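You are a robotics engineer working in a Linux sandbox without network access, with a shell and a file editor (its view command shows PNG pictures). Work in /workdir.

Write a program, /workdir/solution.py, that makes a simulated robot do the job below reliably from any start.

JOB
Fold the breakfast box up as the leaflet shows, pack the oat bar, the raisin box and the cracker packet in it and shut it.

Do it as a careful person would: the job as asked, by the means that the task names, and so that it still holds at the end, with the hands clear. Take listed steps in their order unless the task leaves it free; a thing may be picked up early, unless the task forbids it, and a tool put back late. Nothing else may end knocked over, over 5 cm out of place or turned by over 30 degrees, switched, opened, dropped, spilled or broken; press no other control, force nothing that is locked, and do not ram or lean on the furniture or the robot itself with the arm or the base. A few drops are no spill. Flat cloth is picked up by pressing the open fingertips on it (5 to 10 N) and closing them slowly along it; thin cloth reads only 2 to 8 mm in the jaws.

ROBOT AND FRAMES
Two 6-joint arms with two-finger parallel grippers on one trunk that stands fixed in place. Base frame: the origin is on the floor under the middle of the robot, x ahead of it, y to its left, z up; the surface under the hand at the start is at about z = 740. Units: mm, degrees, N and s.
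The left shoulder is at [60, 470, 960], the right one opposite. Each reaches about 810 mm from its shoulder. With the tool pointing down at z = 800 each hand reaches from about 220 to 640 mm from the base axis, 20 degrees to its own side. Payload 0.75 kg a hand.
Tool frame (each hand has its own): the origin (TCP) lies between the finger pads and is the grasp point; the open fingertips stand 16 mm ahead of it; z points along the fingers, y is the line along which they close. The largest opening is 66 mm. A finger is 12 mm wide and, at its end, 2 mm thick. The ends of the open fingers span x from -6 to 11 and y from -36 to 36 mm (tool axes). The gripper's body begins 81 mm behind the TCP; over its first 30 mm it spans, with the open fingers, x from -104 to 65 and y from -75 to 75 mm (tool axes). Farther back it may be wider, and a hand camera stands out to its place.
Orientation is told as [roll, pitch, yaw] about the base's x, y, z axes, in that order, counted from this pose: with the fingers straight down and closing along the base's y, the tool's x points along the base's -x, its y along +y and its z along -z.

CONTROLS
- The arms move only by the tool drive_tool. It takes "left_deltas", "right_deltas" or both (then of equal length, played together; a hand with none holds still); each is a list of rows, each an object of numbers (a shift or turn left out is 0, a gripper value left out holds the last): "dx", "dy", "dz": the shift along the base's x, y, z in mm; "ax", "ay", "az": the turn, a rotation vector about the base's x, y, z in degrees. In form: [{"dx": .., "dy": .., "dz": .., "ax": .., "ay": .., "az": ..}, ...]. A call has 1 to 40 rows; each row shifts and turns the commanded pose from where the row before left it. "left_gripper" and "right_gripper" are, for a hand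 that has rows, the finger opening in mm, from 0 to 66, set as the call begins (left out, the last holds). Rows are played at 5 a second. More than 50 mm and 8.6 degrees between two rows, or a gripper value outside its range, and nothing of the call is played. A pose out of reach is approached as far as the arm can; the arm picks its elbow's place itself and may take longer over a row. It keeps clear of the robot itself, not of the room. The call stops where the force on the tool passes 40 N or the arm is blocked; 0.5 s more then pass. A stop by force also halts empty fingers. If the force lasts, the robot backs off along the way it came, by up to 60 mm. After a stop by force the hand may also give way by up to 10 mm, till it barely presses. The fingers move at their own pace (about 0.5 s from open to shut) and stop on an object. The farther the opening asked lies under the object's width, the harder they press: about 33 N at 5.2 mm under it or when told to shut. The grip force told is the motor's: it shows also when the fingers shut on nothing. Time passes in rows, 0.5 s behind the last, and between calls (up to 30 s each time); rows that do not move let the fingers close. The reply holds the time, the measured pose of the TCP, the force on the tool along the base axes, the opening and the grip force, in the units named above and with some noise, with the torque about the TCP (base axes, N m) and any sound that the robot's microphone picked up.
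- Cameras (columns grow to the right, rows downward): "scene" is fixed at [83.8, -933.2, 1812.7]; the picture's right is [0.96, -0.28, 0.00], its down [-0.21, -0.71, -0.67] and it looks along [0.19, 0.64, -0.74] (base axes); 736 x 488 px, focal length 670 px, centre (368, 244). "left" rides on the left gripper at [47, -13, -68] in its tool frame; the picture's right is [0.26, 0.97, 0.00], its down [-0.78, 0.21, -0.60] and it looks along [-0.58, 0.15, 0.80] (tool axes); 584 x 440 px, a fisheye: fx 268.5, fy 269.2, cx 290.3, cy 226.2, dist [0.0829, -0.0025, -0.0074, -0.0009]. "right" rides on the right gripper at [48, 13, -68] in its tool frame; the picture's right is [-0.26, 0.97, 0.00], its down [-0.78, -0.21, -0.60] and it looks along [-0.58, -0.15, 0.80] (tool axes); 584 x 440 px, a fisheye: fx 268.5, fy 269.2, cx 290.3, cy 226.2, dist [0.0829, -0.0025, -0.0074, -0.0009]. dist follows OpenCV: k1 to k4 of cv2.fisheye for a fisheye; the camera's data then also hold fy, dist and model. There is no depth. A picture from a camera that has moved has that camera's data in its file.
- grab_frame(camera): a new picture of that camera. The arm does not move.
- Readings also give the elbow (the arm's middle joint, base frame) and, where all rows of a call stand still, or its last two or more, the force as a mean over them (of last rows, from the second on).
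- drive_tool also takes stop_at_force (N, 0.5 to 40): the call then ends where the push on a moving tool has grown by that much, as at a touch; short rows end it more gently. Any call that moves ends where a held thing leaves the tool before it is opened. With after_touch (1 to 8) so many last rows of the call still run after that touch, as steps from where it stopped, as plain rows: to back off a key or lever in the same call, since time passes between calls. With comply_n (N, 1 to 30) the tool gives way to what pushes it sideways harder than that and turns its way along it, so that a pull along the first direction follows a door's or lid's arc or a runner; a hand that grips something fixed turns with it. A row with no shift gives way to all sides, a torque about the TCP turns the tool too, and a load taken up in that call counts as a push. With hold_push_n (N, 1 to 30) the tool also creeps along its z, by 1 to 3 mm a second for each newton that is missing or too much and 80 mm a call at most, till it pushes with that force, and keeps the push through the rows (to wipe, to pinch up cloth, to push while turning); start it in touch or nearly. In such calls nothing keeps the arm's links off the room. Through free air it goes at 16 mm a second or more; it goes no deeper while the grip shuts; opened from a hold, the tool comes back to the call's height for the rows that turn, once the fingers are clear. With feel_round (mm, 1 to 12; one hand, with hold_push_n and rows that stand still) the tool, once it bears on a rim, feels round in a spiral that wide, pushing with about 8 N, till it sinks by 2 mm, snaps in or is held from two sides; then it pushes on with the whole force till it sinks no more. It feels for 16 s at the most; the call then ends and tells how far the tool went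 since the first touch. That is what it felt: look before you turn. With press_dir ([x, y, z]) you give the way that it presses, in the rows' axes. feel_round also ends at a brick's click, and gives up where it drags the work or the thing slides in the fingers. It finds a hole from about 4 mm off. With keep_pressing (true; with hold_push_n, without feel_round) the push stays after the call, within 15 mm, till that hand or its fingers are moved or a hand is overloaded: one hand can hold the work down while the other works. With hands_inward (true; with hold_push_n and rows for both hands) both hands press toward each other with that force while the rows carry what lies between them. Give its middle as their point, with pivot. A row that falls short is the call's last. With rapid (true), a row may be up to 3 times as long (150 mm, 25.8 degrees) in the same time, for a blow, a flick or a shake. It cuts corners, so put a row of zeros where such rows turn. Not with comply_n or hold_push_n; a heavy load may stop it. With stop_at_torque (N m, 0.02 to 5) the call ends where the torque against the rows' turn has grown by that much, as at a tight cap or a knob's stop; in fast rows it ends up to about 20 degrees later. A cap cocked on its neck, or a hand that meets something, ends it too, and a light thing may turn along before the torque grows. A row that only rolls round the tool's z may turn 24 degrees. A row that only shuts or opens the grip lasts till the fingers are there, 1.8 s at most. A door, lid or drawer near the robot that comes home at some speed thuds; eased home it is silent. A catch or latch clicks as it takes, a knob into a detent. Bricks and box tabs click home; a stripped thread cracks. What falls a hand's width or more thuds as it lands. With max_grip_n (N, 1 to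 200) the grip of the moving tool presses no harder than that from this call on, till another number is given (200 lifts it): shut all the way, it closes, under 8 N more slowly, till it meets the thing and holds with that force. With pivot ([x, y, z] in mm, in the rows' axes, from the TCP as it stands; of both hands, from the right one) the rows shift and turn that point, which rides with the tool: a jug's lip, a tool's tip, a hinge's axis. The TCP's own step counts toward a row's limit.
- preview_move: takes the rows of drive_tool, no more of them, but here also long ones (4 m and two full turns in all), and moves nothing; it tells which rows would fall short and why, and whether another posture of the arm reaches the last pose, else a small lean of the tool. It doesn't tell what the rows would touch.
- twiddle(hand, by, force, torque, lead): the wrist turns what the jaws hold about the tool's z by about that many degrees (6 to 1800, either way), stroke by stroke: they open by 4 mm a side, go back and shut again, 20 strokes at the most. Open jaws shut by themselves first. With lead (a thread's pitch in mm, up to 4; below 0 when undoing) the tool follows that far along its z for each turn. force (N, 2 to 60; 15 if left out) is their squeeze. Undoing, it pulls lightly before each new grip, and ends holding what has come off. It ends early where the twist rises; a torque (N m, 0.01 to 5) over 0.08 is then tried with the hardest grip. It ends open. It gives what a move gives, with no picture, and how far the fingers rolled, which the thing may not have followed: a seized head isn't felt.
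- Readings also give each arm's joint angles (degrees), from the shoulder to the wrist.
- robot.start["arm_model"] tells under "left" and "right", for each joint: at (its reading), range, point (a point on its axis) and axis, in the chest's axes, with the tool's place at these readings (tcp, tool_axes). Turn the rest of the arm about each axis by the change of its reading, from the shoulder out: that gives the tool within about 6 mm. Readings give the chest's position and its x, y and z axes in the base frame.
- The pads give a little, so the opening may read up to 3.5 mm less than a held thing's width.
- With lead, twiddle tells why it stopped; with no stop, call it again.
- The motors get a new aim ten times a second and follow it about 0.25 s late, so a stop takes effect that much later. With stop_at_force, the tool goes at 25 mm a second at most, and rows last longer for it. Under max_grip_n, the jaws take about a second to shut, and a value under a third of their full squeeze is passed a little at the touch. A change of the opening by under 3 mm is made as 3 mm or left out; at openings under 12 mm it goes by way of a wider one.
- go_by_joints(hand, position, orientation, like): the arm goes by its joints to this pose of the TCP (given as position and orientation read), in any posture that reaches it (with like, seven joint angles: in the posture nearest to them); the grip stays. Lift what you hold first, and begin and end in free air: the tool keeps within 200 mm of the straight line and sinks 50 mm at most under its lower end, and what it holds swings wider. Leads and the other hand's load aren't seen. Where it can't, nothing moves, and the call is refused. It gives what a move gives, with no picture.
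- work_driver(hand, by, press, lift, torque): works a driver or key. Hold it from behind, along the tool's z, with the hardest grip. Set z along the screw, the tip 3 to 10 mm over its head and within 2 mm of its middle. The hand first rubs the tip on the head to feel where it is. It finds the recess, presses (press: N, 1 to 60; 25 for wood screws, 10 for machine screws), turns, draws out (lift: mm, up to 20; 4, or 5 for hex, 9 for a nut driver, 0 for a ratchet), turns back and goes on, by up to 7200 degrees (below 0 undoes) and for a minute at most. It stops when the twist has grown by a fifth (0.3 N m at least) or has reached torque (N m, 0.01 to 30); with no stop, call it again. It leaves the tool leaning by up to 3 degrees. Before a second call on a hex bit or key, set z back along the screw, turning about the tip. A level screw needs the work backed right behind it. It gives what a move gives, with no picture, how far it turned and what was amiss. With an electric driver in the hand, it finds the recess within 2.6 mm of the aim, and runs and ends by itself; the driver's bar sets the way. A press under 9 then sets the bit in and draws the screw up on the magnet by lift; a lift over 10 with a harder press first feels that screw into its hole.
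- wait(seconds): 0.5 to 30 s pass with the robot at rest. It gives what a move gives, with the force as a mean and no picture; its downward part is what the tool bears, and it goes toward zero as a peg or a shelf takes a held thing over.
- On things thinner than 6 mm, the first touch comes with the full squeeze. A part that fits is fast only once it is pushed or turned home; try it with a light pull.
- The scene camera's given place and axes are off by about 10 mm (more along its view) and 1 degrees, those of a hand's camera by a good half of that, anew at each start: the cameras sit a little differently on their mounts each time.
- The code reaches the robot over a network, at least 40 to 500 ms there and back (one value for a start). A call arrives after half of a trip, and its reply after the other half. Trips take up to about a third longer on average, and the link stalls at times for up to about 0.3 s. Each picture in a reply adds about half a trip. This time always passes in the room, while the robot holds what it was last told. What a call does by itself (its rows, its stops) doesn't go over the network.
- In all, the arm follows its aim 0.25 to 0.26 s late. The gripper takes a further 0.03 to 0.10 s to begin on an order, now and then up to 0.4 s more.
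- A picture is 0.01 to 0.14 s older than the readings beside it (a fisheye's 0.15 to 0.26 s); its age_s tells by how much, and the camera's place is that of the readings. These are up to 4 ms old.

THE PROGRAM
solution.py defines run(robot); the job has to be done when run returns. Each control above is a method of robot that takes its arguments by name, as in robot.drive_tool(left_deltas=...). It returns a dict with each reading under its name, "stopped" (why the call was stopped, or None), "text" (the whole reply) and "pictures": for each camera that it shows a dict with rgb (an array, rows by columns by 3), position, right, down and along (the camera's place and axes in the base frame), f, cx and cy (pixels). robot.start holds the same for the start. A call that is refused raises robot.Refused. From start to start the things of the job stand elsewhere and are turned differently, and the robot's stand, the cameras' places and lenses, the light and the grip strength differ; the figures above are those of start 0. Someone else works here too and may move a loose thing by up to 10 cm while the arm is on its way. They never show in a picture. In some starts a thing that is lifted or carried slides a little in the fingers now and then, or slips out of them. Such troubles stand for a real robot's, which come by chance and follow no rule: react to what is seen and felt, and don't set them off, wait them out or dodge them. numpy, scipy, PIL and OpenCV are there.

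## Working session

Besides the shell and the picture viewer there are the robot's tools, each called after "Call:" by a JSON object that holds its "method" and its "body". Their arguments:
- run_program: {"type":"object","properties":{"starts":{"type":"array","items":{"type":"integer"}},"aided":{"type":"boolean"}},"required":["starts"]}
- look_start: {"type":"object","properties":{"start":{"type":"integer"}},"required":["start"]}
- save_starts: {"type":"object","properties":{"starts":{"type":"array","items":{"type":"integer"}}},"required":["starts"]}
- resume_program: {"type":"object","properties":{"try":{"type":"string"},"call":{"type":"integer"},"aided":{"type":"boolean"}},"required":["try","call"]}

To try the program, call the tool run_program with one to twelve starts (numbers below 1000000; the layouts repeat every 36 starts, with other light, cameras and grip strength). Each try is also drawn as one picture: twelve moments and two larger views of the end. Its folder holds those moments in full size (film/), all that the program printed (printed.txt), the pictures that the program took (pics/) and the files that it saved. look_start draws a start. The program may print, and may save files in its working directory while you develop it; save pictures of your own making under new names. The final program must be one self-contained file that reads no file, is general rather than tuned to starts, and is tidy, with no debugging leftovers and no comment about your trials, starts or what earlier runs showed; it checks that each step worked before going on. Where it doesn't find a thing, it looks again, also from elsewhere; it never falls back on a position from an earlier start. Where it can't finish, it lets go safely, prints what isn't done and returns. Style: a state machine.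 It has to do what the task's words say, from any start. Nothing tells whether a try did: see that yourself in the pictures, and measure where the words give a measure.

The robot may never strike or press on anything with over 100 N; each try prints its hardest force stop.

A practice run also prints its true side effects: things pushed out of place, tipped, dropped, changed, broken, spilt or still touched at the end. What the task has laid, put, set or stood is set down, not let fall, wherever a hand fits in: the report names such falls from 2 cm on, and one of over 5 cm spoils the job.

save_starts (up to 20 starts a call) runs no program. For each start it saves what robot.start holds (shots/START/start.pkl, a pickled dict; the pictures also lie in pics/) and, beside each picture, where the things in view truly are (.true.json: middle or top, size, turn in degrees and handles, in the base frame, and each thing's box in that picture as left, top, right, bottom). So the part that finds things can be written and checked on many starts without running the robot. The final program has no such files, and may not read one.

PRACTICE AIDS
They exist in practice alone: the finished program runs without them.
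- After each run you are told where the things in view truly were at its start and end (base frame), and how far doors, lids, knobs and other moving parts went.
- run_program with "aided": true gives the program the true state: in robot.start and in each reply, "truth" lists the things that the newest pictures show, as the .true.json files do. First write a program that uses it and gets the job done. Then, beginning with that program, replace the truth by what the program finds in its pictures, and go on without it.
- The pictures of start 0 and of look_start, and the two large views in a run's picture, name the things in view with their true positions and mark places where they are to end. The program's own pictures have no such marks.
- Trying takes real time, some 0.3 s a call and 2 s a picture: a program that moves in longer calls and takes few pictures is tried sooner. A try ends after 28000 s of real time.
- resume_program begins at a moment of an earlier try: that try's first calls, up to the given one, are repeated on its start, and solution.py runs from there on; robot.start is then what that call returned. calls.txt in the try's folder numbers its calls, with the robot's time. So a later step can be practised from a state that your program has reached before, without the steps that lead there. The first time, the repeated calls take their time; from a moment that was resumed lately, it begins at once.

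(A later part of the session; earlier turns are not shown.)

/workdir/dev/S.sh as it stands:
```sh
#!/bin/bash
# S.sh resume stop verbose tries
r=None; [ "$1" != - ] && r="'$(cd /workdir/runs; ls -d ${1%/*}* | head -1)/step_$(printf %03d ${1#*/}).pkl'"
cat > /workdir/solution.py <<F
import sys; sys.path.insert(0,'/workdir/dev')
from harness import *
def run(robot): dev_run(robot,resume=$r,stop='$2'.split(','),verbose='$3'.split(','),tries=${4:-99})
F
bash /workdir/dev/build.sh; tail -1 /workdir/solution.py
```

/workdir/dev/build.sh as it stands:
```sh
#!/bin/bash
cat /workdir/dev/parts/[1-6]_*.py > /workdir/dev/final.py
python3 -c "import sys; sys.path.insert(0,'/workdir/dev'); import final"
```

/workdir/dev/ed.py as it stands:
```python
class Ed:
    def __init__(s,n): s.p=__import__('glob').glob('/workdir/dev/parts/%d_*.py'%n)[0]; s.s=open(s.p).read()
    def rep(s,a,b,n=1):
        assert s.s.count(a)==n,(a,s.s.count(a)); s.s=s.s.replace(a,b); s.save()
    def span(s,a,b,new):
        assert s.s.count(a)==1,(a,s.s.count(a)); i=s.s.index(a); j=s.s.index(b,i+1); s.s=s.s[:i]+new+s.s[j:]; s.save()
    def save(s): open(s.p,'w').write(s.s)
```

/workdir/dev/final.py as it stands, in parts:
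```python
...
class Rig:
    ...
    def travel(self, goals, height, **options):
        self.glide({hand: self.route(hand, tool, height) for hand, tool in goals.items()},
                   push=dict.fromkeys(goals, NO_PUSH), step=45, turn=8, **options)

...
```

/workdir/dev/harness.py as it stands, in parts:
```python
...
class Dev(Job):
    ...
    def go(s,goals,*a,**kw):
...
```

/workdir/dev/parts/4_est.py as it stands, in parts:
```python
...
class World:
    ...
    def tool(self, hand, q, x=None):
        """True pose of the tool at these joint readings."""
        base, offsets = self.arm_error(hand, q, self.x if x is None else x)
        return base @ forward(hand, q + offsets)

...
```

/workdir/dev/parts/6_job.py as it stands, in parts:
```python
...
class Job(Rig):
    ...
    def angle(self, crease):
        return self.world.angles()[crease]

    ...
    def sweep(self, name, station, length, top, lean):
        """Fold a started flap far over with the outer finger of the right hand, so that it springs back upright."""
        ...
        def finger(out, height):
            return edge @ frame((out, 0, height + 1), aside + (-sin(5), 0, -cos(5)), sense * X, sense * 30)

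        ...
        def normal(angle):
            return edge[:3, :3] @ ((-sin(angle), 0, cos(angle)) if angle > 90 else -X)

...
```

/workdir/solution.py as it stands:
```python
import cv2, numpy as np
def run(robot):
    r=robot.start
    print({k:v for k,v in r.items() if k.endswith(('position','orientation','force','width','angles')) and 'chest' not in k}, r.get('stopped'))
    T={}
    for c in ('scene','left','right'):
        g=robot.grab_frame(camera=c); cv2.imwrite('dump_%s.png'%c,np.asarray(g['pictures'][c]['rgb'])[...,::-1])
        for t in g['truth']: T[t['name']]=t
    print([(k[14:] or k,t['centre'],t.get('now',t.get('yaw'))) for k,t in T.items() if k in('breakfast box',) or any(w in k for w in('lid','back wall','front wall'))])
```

Call:
{"method": "resume_program", "body": {"try": "runs/116_start25", "call": 615, "aided": true}}

```text
start 25: the program ran to its end; ended at 1074 s after 3 calls; force stops 0; side effects: none; picture: runs/120_start25/film.png
truly, at the start (base frame, mm): breakfast box middle [386.0, -86.0, 741.0], turned 178.0 degrees; oat bar middle [346.0, 238.0, 750.0], turned 49.0 degrees; breakfast box inside top [386.0, -87.0, 743.0], turned 178.0 degrees; raisin box middle [572.0, 153.0, 749.0], turned -70.0 degrees; cracker packet middle [522.0, 309.0, 750.0], turned -132.0 degrees; breakfast box right side middle [266.0, -81.0, 741.0], turned to 0.0 degrees (shut 90.0, open 0.0); breakfast box right front ear middle [271.0, 46.0, 741.0], turned to -0.0 degrees (shut 90.0, open 0.0); breakfast box inner wall middle [394.0, 94.0, 741.0], turned to 0.0 degrees (shut 90.0, open 0.0); breakfast box front wall middle [391.0, 40.0, 741.0], turned to -0.0 degrees (shut 90.0, open 0.0); breakfast box wall top middle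 [393.0, 67.0, 741.0], turned to 0.0 degrees (shut 90.0, open 0.0); breakfast box right back ear middle [261.0, -206.0, 741.0], turned to 0.0 degrees (shut 90.0, open 0.0); breakfast box back wall middle [381.0, -211.0, 741.0], turned to -0.0 degrees (shut 90.0, open 0.0); breakfast box left front ear middle [512.0, 37.0, 741.0], turned to -0.0 degrees (shut 90.0, open 0.0); breakfast box left side middle [507.0, -91.0, 741.0], turned to 0.0 degrees (shut 90.0, open 0.0); breakfast box left back ear middle [502.0, -216.0, 741.0], turned to 0.0 degrees (shut 90.0, open 0.0); breakfast box right lid wing middle [266.0, -331.0, 741.0], turned to 0.0 degrees (shut 90.0, open 0.0)
truly, at the end (base frame, mm): breakfast box middle [384.0, 152.0, 741.0], turned 180.0 degrees; oat bar middle [386.0, 101.0, 753.0], turned 0.0 degrees; breakfast box inside top [384.0, 151.0, 743.0], turned 180.0 degrees; raisin box middle [421.0, 178.0, 752.0], turned 90.0 degrees; cracker packet middle [353.0, 183.0, 753.0], turned 89.0 degrees; breakfast box lid middle [383.0, -86.0, 788.0], turned to -1.2 degrees (shut 90.0, open 0.0); breakfast box right lid wing middle [290.0, -83.0, 807.0], turned to 87.2 degrees (shut 90.0, open 0.0); breakfast box left lid wing middle [473.0, -84.0, 807.0], turned to 96.9 degrees (shut 90.0, open 0.0); breakfast box lid flap middle [382.0, -181.0, 837.0], turned to 60.7 degrees (shut 90.0, open 0.0); breakfast box wall top middle [385.0, 251.0, 790.0], turned to 79.8 degrees (shut 90.0, open 0.0); breakfast box front wall middle [385.0, 254.0, 766.0], turned to 89.5 degrees (shut 90.0, open 0.0); breakfast box inner wall middle [385.0, 247.0, 767.0], turned to 99.2 degrees (shut 90.0, open 0.0); breakfast box back wall middle [384.0, 28.0, 750.0], turned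 to 19.5 degrees (shut 90.0, open 0.0); breakfast box right back ear middle [315.0, 53.0, 765.0], turned to 87.3 degrees (shut 90.0, open 0.0); breakfast box left back ear middle [453.0, 53.0, 765.0], turned to 88.9 degrees (shut 90.0, open 0.0); breakfast box right side middle [288.0, 153.0, 766.0], turned to 91.4 degrees (shut 90.0, open 0.0)
truly, parts that move: breakfast box right side turns from 90 (shut) to 0 (open) degrees: 0 at the start, 0 to 149.9 on the way, 91.4 at the end; breakfast box right front ear turns from 90 (shut) to 0 (open) degrees: -0 at the start, -36.9 to 165.1 on the way, 89.6 at the end; breakfast box inner wall turns from 90 (shut) to 0 (open) degrees: 0 at the start, 0 to 108 on the way, 99.2 at the end; breakfast box front wall turns from 90 (shut) to 0 (open) degrees: -0 at the start, -0.2 to 90.8 on the way, 89.5 at the end; breakfast box wall top turns from 90 (shut) to 0 (open) degrees: 0 at the start, -0.6 to 103.6 on the way, 79.8 at the end; breakfast box right back ear turns from 90 (shut) to 0 (open) degrees: 0 at the start, -36.8 to 165.1 on the way, 87.3 at the end; breakfast box back wall turns from 90 (shut) to 0 (open) degrees: -0 at the start, -0.7 to 80.8 on the way, 19.5 at the end; breakfast box left front ear turns from 90 (shut) to 0 (open) degrees: -0 at the start, -77.6 to 165.4 on the way, 89.6 at the end
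{'left_position': [387.7, 344.8, 961.9], 'left_orientation': [1.8, -22.4, -91.1], 'left_wrist_force': [8.6, -0.9, 1.2], 'left_width': 66.1, 'left_gripper_force': 0.0, 'left_joint angles': [8.7, -1.9, 0.0, 114.5, 24.4, 64.5, -92.2], 'right_position': [382.3, -43.3, 958.8], 'right_orientation': [0.6, -19.3, 91.3], 'right_wrist_force': [-0.5, -0.6, 0.1], 'right_width': 65.7, 'right_gripper_force': 0.1, 'right_joint angles': [47.9, 27.4, 0.0, 72.5, 14.7, 67.0, -47.7]} None
[('breakfast box', [384.0, 152.0, 741.0], 180.0), ('lid', [383.0, -86.0, 788.0], -1.2), ('right lid wing', [290.0, -83.0, 807.0], 87.2), ('left lid wing', [473.0, -84.0, 807.0], 96.9), ('lid flap', [382.0, -181.0, 837.0], 60.7), ('front wall', [385.0, 254.0, 766.0], 89.5), ('back wall', [384.0, 28.0, 750.0], 19.5)]
```

```bash
cd /workdir/dev; cat > /tmp/e.py <<'EOF'
import sys; sys.path.insert(0,'/workdir/dev')
from ed import Ed
j=Ed(6)
j.rep('''    def sweep(self, name, station, length, top, lean):
        """Fold a started flap far over with the outer finger of the right hand, so that it springs back upright."""
''','''    def sweep(self, name, station, length, lean, dwell=0):
        """Fold a started flap far over with the outer finger of the right hand, so that it springs back upright.

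        The more rows the finger dwells on the folded flap, the less it springs back.
        """
''')
j.rep('''        start = self.angle(name)
        self.travel({"right": finger(length + 10''','''        start, top = self.angle(name), 172
        self.travel({"right": finger(length + 10''')
j.rep('''        back = [tool(angle) for angle in np.linspace(top, 90, 5)]''','''        if dwell:
            self.go({"right": tool(top)}, push={"right": 12 * normal(top)}, rest=dwell)
        back = [tool(angle) for angle in np.linspace(top, 90, 5)]''')
j.rep('self.sweep(name, station, WALL, 172, 13)','self.sweep(name, station, WALL, 13)')
j.rep('self.sweep(name, -262, LID_FLAP, 172, 15)','self.sweep(name, -262, LID_FLAP, 15, dwell={"near": 12, "far": 3}[end])')
EOF
python3 /tmp/e.py; grep -n 'WINGS' ../runs/117_start25/log.txt; bash S.sh 117_start25/453 tuck sweep
```

```text
155:WINGS 439
157:WINGS 453
181:WINGS 483
184:WINGS 500
214:WINGS 536
def run(robot): dev_run(robot,resume='117_start25/step_453.pkl',stop='tuck'.split(','),verbose='sweep'.split(','),tries=99)
```

Call:
{"method": "resume_program", "body": {"try": "runs/117_start25", "call": 453, "aided": true}}

```text
start 25: the program ran to its end; ended at 951 s after 87 calls; force stops 0; side effects: none; picture: runs/121_start25/film.png
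truly, at the start (base frame, mm): breakfast box middle [386.0, -86.0, 741.0], turned 178.0 degrees; oat bar middle [346.0, 238.0, 750.0], turned 49.0 degrees; breakfast box inside top [386.0, -87.0, 743.0], turned 178.0 degrees; raisin box middle [572.0, 153.0, 749.0], turned -70.0 degrees; cracker packet middle [522.0, 309.0, 750.0], turned -132.0 degrees; breakfast box right side middle [266.0, -81.0, 741.0], turned to 0.0 degrees (shut 90.0, open 0.0); breakfast box right front ear middle [271.0, 46.0, 741.0], turned to -0.0 degrees (shut 90.0, open 0.0); breakfast box inner wall middle [394.0, 94.0, 741.0], turned to 0.0 degrees (shut 90.0, open 0.0); breakfast box front wall middle [391.0, 40.0, 741.0], turned to -0.0 degrees (shut 90.0, open 0.0); breakfast box wall top middle [393.0, 67.0, 741.0], turned to 0.0 degrees (shut 90.0, open 0.0); breakfast box right back ear middle [261.0, -206.0, 741.0], turned to 0.0 degrees (shut 90.0, open 0.0); breakfast box back wall middle [381.0, -211.0, 741.0], turned to -0.0 degrees (shut 90.0, open 0.0); breakfast box left front ear middle [512.0, 37.0, 741.0], turned to -0.0 degrees (shut 90.0, open 0.0); breakfast box left side middle [507.0, -91.0, 741.0], turned to 0.0 degrees (shut 90.0, open 0.0); breakfast box left back ear middle [502.0, -216.0, 741.0], turned to 0.0 degrees (shut 90.0, open 0.0); breakfast box right lid wing middle [266.0, -331.0, 741.0], turned to 0.0 degrees (shut 90.0, open 0.0)
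truly, at the end (base frame, mm): breakfast box middle [388.0, 156.0, 741.0], turned 180.0 degrees; oat bar middle [372.0, 348.0, 750.0], turned 0.0 degrees; breakfast box inside top [388.0, 154.0, 743.0], turned 180.0 degrees; raisin box middle [560.0, 217.0, 749.0], turned 0.0 degrees; cracker packet middle [490.0, 336.0, 750.0], turned 180.0 degrees; breakfast box lid flap middle [386.0, -192.0, 828.0], turned to 0.8 degrees (shut 90.0, open 0.0); breakfast box right lid wing middle [297.0, -78.0, 808.0], turned to 96.5 degrees (shut 90.0, open 0.0); breakfast box wall top middle [389.0, 255.0, 790.0], turned to 80.2 degrees (shut 90.0, open 0.0); breakfast box lid middle [387.0, -82.0, 790.0], turned to -1.4 degrees (shut 90.0, open 0.0); breakfast box front wall middle [389.0, 258.0, 766.0], turned to 89.5 degrees (shut 90.0, open 0.0); breakfast box inner wall middle [389.0, 251.0, 767.0], turned to 98.9 degrees (shut 90.0, open 0.0); breakfast box left lid wing middle [476.0, -79.0, 808.0], turned to 98.6 degrees (shut 90.0, open 0.0); breakfast box right side middle [292.0, 157.0, 766.0], turned to 91.3 degrees (shut 90.0, open 0.0); breakfast box left side middle [485.0, 156.0, 766.0], turned to 89.8 degrees (shut 90.0, open 0.0); breakfast box back wall middle [387.0, 32.0, 750.0], turned to 20.4 degrees (shut 90.0, open 0.0); breakfast box right back ear middle [319.0, 58.0, 765.0], turned to 88.9 degrees (shut 90.0, open 0.0)
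truly, parts that move: breakfast box right side turns from 90 (shut) to 0 (open) degrees: 0 at the start, 0 to 161.1 on the way, 91.3 at the end; breakfast box right front ear turns from 90 (shut) to 0 (open) degrees: -0 at the start, -78.9 to 165.1 on the way, 89.6 at the end; breakfast box inner wall turns from 90 (shut) to 0 (open) degrees: 0 at the start, 0 to 110.3 on the way, 98.9 at the end; breakfast box front wall turns from 90 (shut) to 0 (open) degrees: -0 at the start, -0.2 to 90.6 on the way, 89.5 at the end; breakfast box wall top turns from 90 (shut) to 0 (open) degrees: 0 at the start, -0.2 to 104.1 on the way, 80.2 at the end; breakfast box right back ear turns from 90 (shut) to 0 (open) degrees: 0 at the start, -78.9 to 167.8 on the way, 88.9 at the end; breakfast box back wall turns from 90 (shut) to 0 (open) degrees: -0 at the start, -0.5 to 80.8 on the way, 20.4 at the end; breakfast box left front ear turns from 90 (shut) to 0 (open) degrees: -0 at the start, -78.3 to 165.2 on the way, 89.6 at the end
```

```bash
cd /workdir; f=$(ls -d runs/* | tail -1)/log.txt; cut -c1-170 $f | sed 's/back=.*lid=[^ ]*//' | awk '!/sweep:(1|2[0-6])/ || /=1[67]/'
```

```text
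WINGS 453
  survey 456 t827 [389 153 1.5] err [0.0 4.7 0.5]  0/0 back 22/(23.2) lid -0/-1.3 nw 17/16.9
  > fold_wing near
  > sweep near wing
    sweep:20 462 r [-112 -263 58] e [-0.7 -0.8 0.2] F [1, 1, 4] w60  nw=16.9 389.0 142.0
    sweep:21 463 r [-110 -261 15.1] e [-0.5 1.4 -0.3] F [1, 3, 4] w60  nw=16.9 389.0 142.0
    sweep:22 464 r [-107 -263 3.5] e [-0.3 -0.1 0.1] F [-3, -4, 3] w60  nw=16.9 389.0 142.0
    sweep:24 465 r [-99 -260 4.2] e [-1.6 2.9 0.7] F [-11, -9, 4] w61  nw=16.9 389.0 142.0
    sweep:26 480 r [-33 -263 8.9] e [-0.9 -0.0 -1.8] F [-3, -3, 8] w59  nw=172.0 390.0 142.0
    sweep:28 481 r [-32 -263 8.8] e [-0.6 0.1 -1.9] F [-5, -3, 12] w60  nw=172.0 390.0 142.0
    sweep:30 482 r [-85 -263 70] e [1.4 -0.1 2.2] F [5, 6, -4] w60  nw=98.7 390.0 142.0
WINGS 484
  survey 487 t872 [385 158 2.1] err [-0.8 4.2 0.1]  0/0 back 20/(21.2) lid 0/-1.3 nw 105/98.6
  > start_wing far
WINGS 501
  survey 504 t901 [384 159 2.6] err [0.2 4.6 0.6]  0/0 back 20/(21.9) lid 1/-1.6 nw 105/98.6 fw 17/16.4
  > fold_wing far
  > sweep far wing
    sweep:20 510 r [111 -263 58] e [-0.4 -0.4 0.2] F [-6, -4, 2] w60  fw=16.4 384.0 149.0
    sweep:21 511 r [112 -262 17.9] e [2.3 0.5 2.5] F [2, 1, 4] w60  fw=16.4 385.0 149.0
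    sweep:22 512 r [109 -261 7.4] e [2.0 1.6 4.0] F [2, 1, 3] w60  fw=16.4 385.0 149.0
    sweep:26 531 r [31 -265 8.7] e [-1.0 -2.7 -2.0] F [2, 1, 10] w60  fw=172.0 390.0 144.0
    sweep:26 532 r [31 -265 8.6] e [-0.9 -2.7 -2.1] F [1, 0, 10] w60  fw=172.0 390.0 144.0
    sweep:26 533 r [31 -265 8.6] e [-0.8 -2.5 -2.1] F [-6, -6, 10] w60  fw=172.0 390.0 144.0
    sweep:28 534 r [31 -265 8.5] e [-0.6 -2.5 -2.2] F [3, 1, 14] w60  fw=172.0 390.0 144.0
    sweep:30 535 r [87 -264 66] e [0.7 -1.2 -1.8] F [-3, -1, -2] w60  fw=98.6 390.0 144.0
WINGS 537
  survey 540 t950 [387 161 0.3] err [-0.7 4.8 0.3]  0/0 back 19/(20.4) lid -0/-1.4 nw 106/96.5 fw 102/98.6
END 540 t 950.4
```

```bash
cd /workdir; cat > solution.py <<'EOF'
def run(robot):
    r=robot.start
    print({k:v for k,v in r.items() if k.endswith(('position','orientation','force','width','angles')) and 'chest' not in k}, r.get('stopped'))
    T={}
    for c in ('scene','left'):
        for t in robot.grab_frame(camera=c)['truth']: T[t['name']]=t
    print([(k[14:] or k,t['centre'],t.get('now',t.get('yaw'))) for k,t in T.items() if k in('breakfast box',) or any(w in k for w in('lid','back wall','front wall'))])
EOF
```

```text
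(no output)
```

Call:
{"method": "resume_program", "body": {"try": "runs/116_start25", "call": 648, "aided": true}}

```text
start 25: the program ran to its end; ended at 1137 s after 2 calls; force stops 1, the hardest at 40 N; side effects: none; picture: runs/122_start25/film.png
truly, at the start (base frame, mm): breakfast box middle [386.0, -86.0, 741.0], turned 178.0 degrees; oat bar middle [346.0, 238.0, 750.0], turned 49.0 degrees; breakfast box inside top [386.0, -87.0, 743.0], turned 178.0 degrees; raisin box middle [572.0, 153.0, 749.0], turned -70.0 degrees; cracker packet middle [522.0, 309.0, 750.0], turned -132.0 degrees; breakfast box right side middle [266.0, -81.0, 741.0], turned to 0.0 degrees (shut 90.0, open 0.0); breakfast box right front ear middle [271.0, 46.0, 741.0], turned to -0.0 degrees (shut 90.0, open 0.0); breakfast box inner wall middle [394.0, 94.0, 741.0], turned to 0.0 degrees (shut 90.0, open 0.0); breakfast box front wall middle [391.0, 40.0, 741.0], turned to -0.0 degrees (shut 90.0, open 0.0); breakfast box wall top middle [393.0, 67.0, 741.0], turned to 0.0 degrees (shut 90.0, open 0.0); breakfast box right back ear middle [261.0, -206.0, 741.0], turned to 0.0 degrees (shut 90.0, open 0.0); breakfast box back wall middle [381.0, -211.0, 741.0], turned to -0.0 degrees (shut 90.0, open 0.0); breakfast box left front ear middle [512.0, 37.0, 741.0], turned to -0.0 degrees (shut 90.0, open 0.0); breakfast box left side middle [507.0, -91.0, 741.0], turned to 0.0 degrees (shut 90.0, open 0.0); breakfast box left back ear middle [502.0, -216.0, 741.0], turned to 0.0 degrees (shut 90.0, open 0.0); breakfast box right lid wing middle [266.0, -331.0, 741.0], turned to 0.0 degrees (shut 90.0, open 0.0)
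truly, at the end (base frame, mm): breakfast box middle [434.0, 230.0, 741.0], turned -177.0 degrees; oat bar middle [439.0, 179.0, 753.0], turned 4.0 degrees; breakfast box inside top [434.0, 229.0, 743.0], turned -177.0 degrees; raisin box middle [468.0, 257.0, 752.0], turned 94.0 degrees; cracker packet middle [399.0, 256.0, 753.0], turned 93.0 degrees; breakfast box lid flap middle [452.0, -68.0, 887.0], turned to 62.3 degrees (shut 90.0, open 0.0); breakfast box left lid wing middle [537.0, 19.0, 826.0], turned to 96.8 degrees (shut 90.0, open 0.0); breakfast box lid middle [448.0, 5.0, 809.0], turned to 27.1 degrees (shut 90.0, open 0.0); breakfast box right lid wing middle [351.0, 8.0, 825.0], turned to 77.1 degrees (shut 90.0, open 0.0); breakfast box wall top middle [428.0, 329.0, 790.0], turned to 81.0 degrees (shut 90.0, open 0.0); breakfast box left back ear middle [510.0, 137.0, 765.0], turned to 89.6 degrees (shut 90.0, open 0.0); breakfast box right back ear middle [370.0, 127.0, 766.0], turned to 87.7 degrees (shut 90.0, open 0.0); breakfast box back wall middle [442.0, 105.0, 746.0], turned to 10.3 degrees (shut 90.0, open 0.0); breakfast box inner wall middle [428.0, 325.0, 767.0], turned to 98.1 degrees (shut 90.0, open 0.0); breakfast box front wall middle [428.0, 332.0, 766.0], turned to 89.5 degrees (shut 90.0, open 0.0); breakfast box right front ear middle [361.0, 325.0, 766.0], turned to 89.6 degrees (shut 90.0, open 0.0)
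truly, parts that move: breakfast box right side turns from 90 (shut) to 0 (open) degrees: 0 at the start, 0 to 88.8 on the way, 88.8 at the end; breakfast box right front ear turns from 90 (shut) to 0 (open) degrees: -0 at the start, -0 to 89.6 on the way, 89.6 at the end; breakfast box inner wall turns from 90 (shut) to 0 (open) degrees: 0 at the start, 0 to 99.1 on the way, 98.1 at the end; breakfast box front wall turns from 90 (shut) to 0 (open) degrees: -0 at the start, -0 to 90.5 on the way, 89.5 at the end; breakfast box wall top turns from 90 (shut) to 0 (open) degrees: 0 at the start, 0 to 81 on the way, 81 at the end; breakfast box right back ear turns from 90 (shut) to 0 (open) degrees: 0 at the start, 0 to 106.9 on the way, 87.7 at the end; breakfast box back wall turns from 90 (shut) to 0 (open) degrees: -0 at the start, -0 to 91.2 on the way, 10.3 at the end; breakfast box left front ear turns from 90 (shut) to 0 (open) degrees: -0 at the start, -0 to -0 on the way, -0 at the end
{'left_position': [407.0, 365.7, 1074.1], 'left_orientation': [-41.6, -3.3, 8.4], 'left_wrist_force': [1.2, 0.4, -5.2], 'left_width': 28.1, 'left_gripper_force': 0.0, 'left_joint angles': [-4.6, -6.9, 0.0, 104.9, 42.2, 79.1, -4.7], 'right_position': [460.3, 36.2, 1039.2], 'right_orientation': [-6.0, -58.2, 96.2], 'right_wrist_force': [0.9, 0.5, -4.3], 'right_width': 14.1, 'right_gripper_force': 0.0, 'right_joint angles': [40.2, 35.3, 0.0, 59.9, 53.7, 52.8, -74.2]} None
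[('breakfast box', [434.0, 230.0, 741.0], -177.0), ('lid flap', [452.0, -68.0, 887.0], 62.3), ('left lid wing', [537.0, 19.0, 826.0], 96.8), ('lid', [448.0, 5.0, 809.0], 27.1), ('right lid wing', [351.0, 8.0, 825.0], 77.1), ('back wall', [442.0, 105.0, 746.0], 10.3), ('front wall', [428.0, 332.0, 766.0], 89.5)]
```

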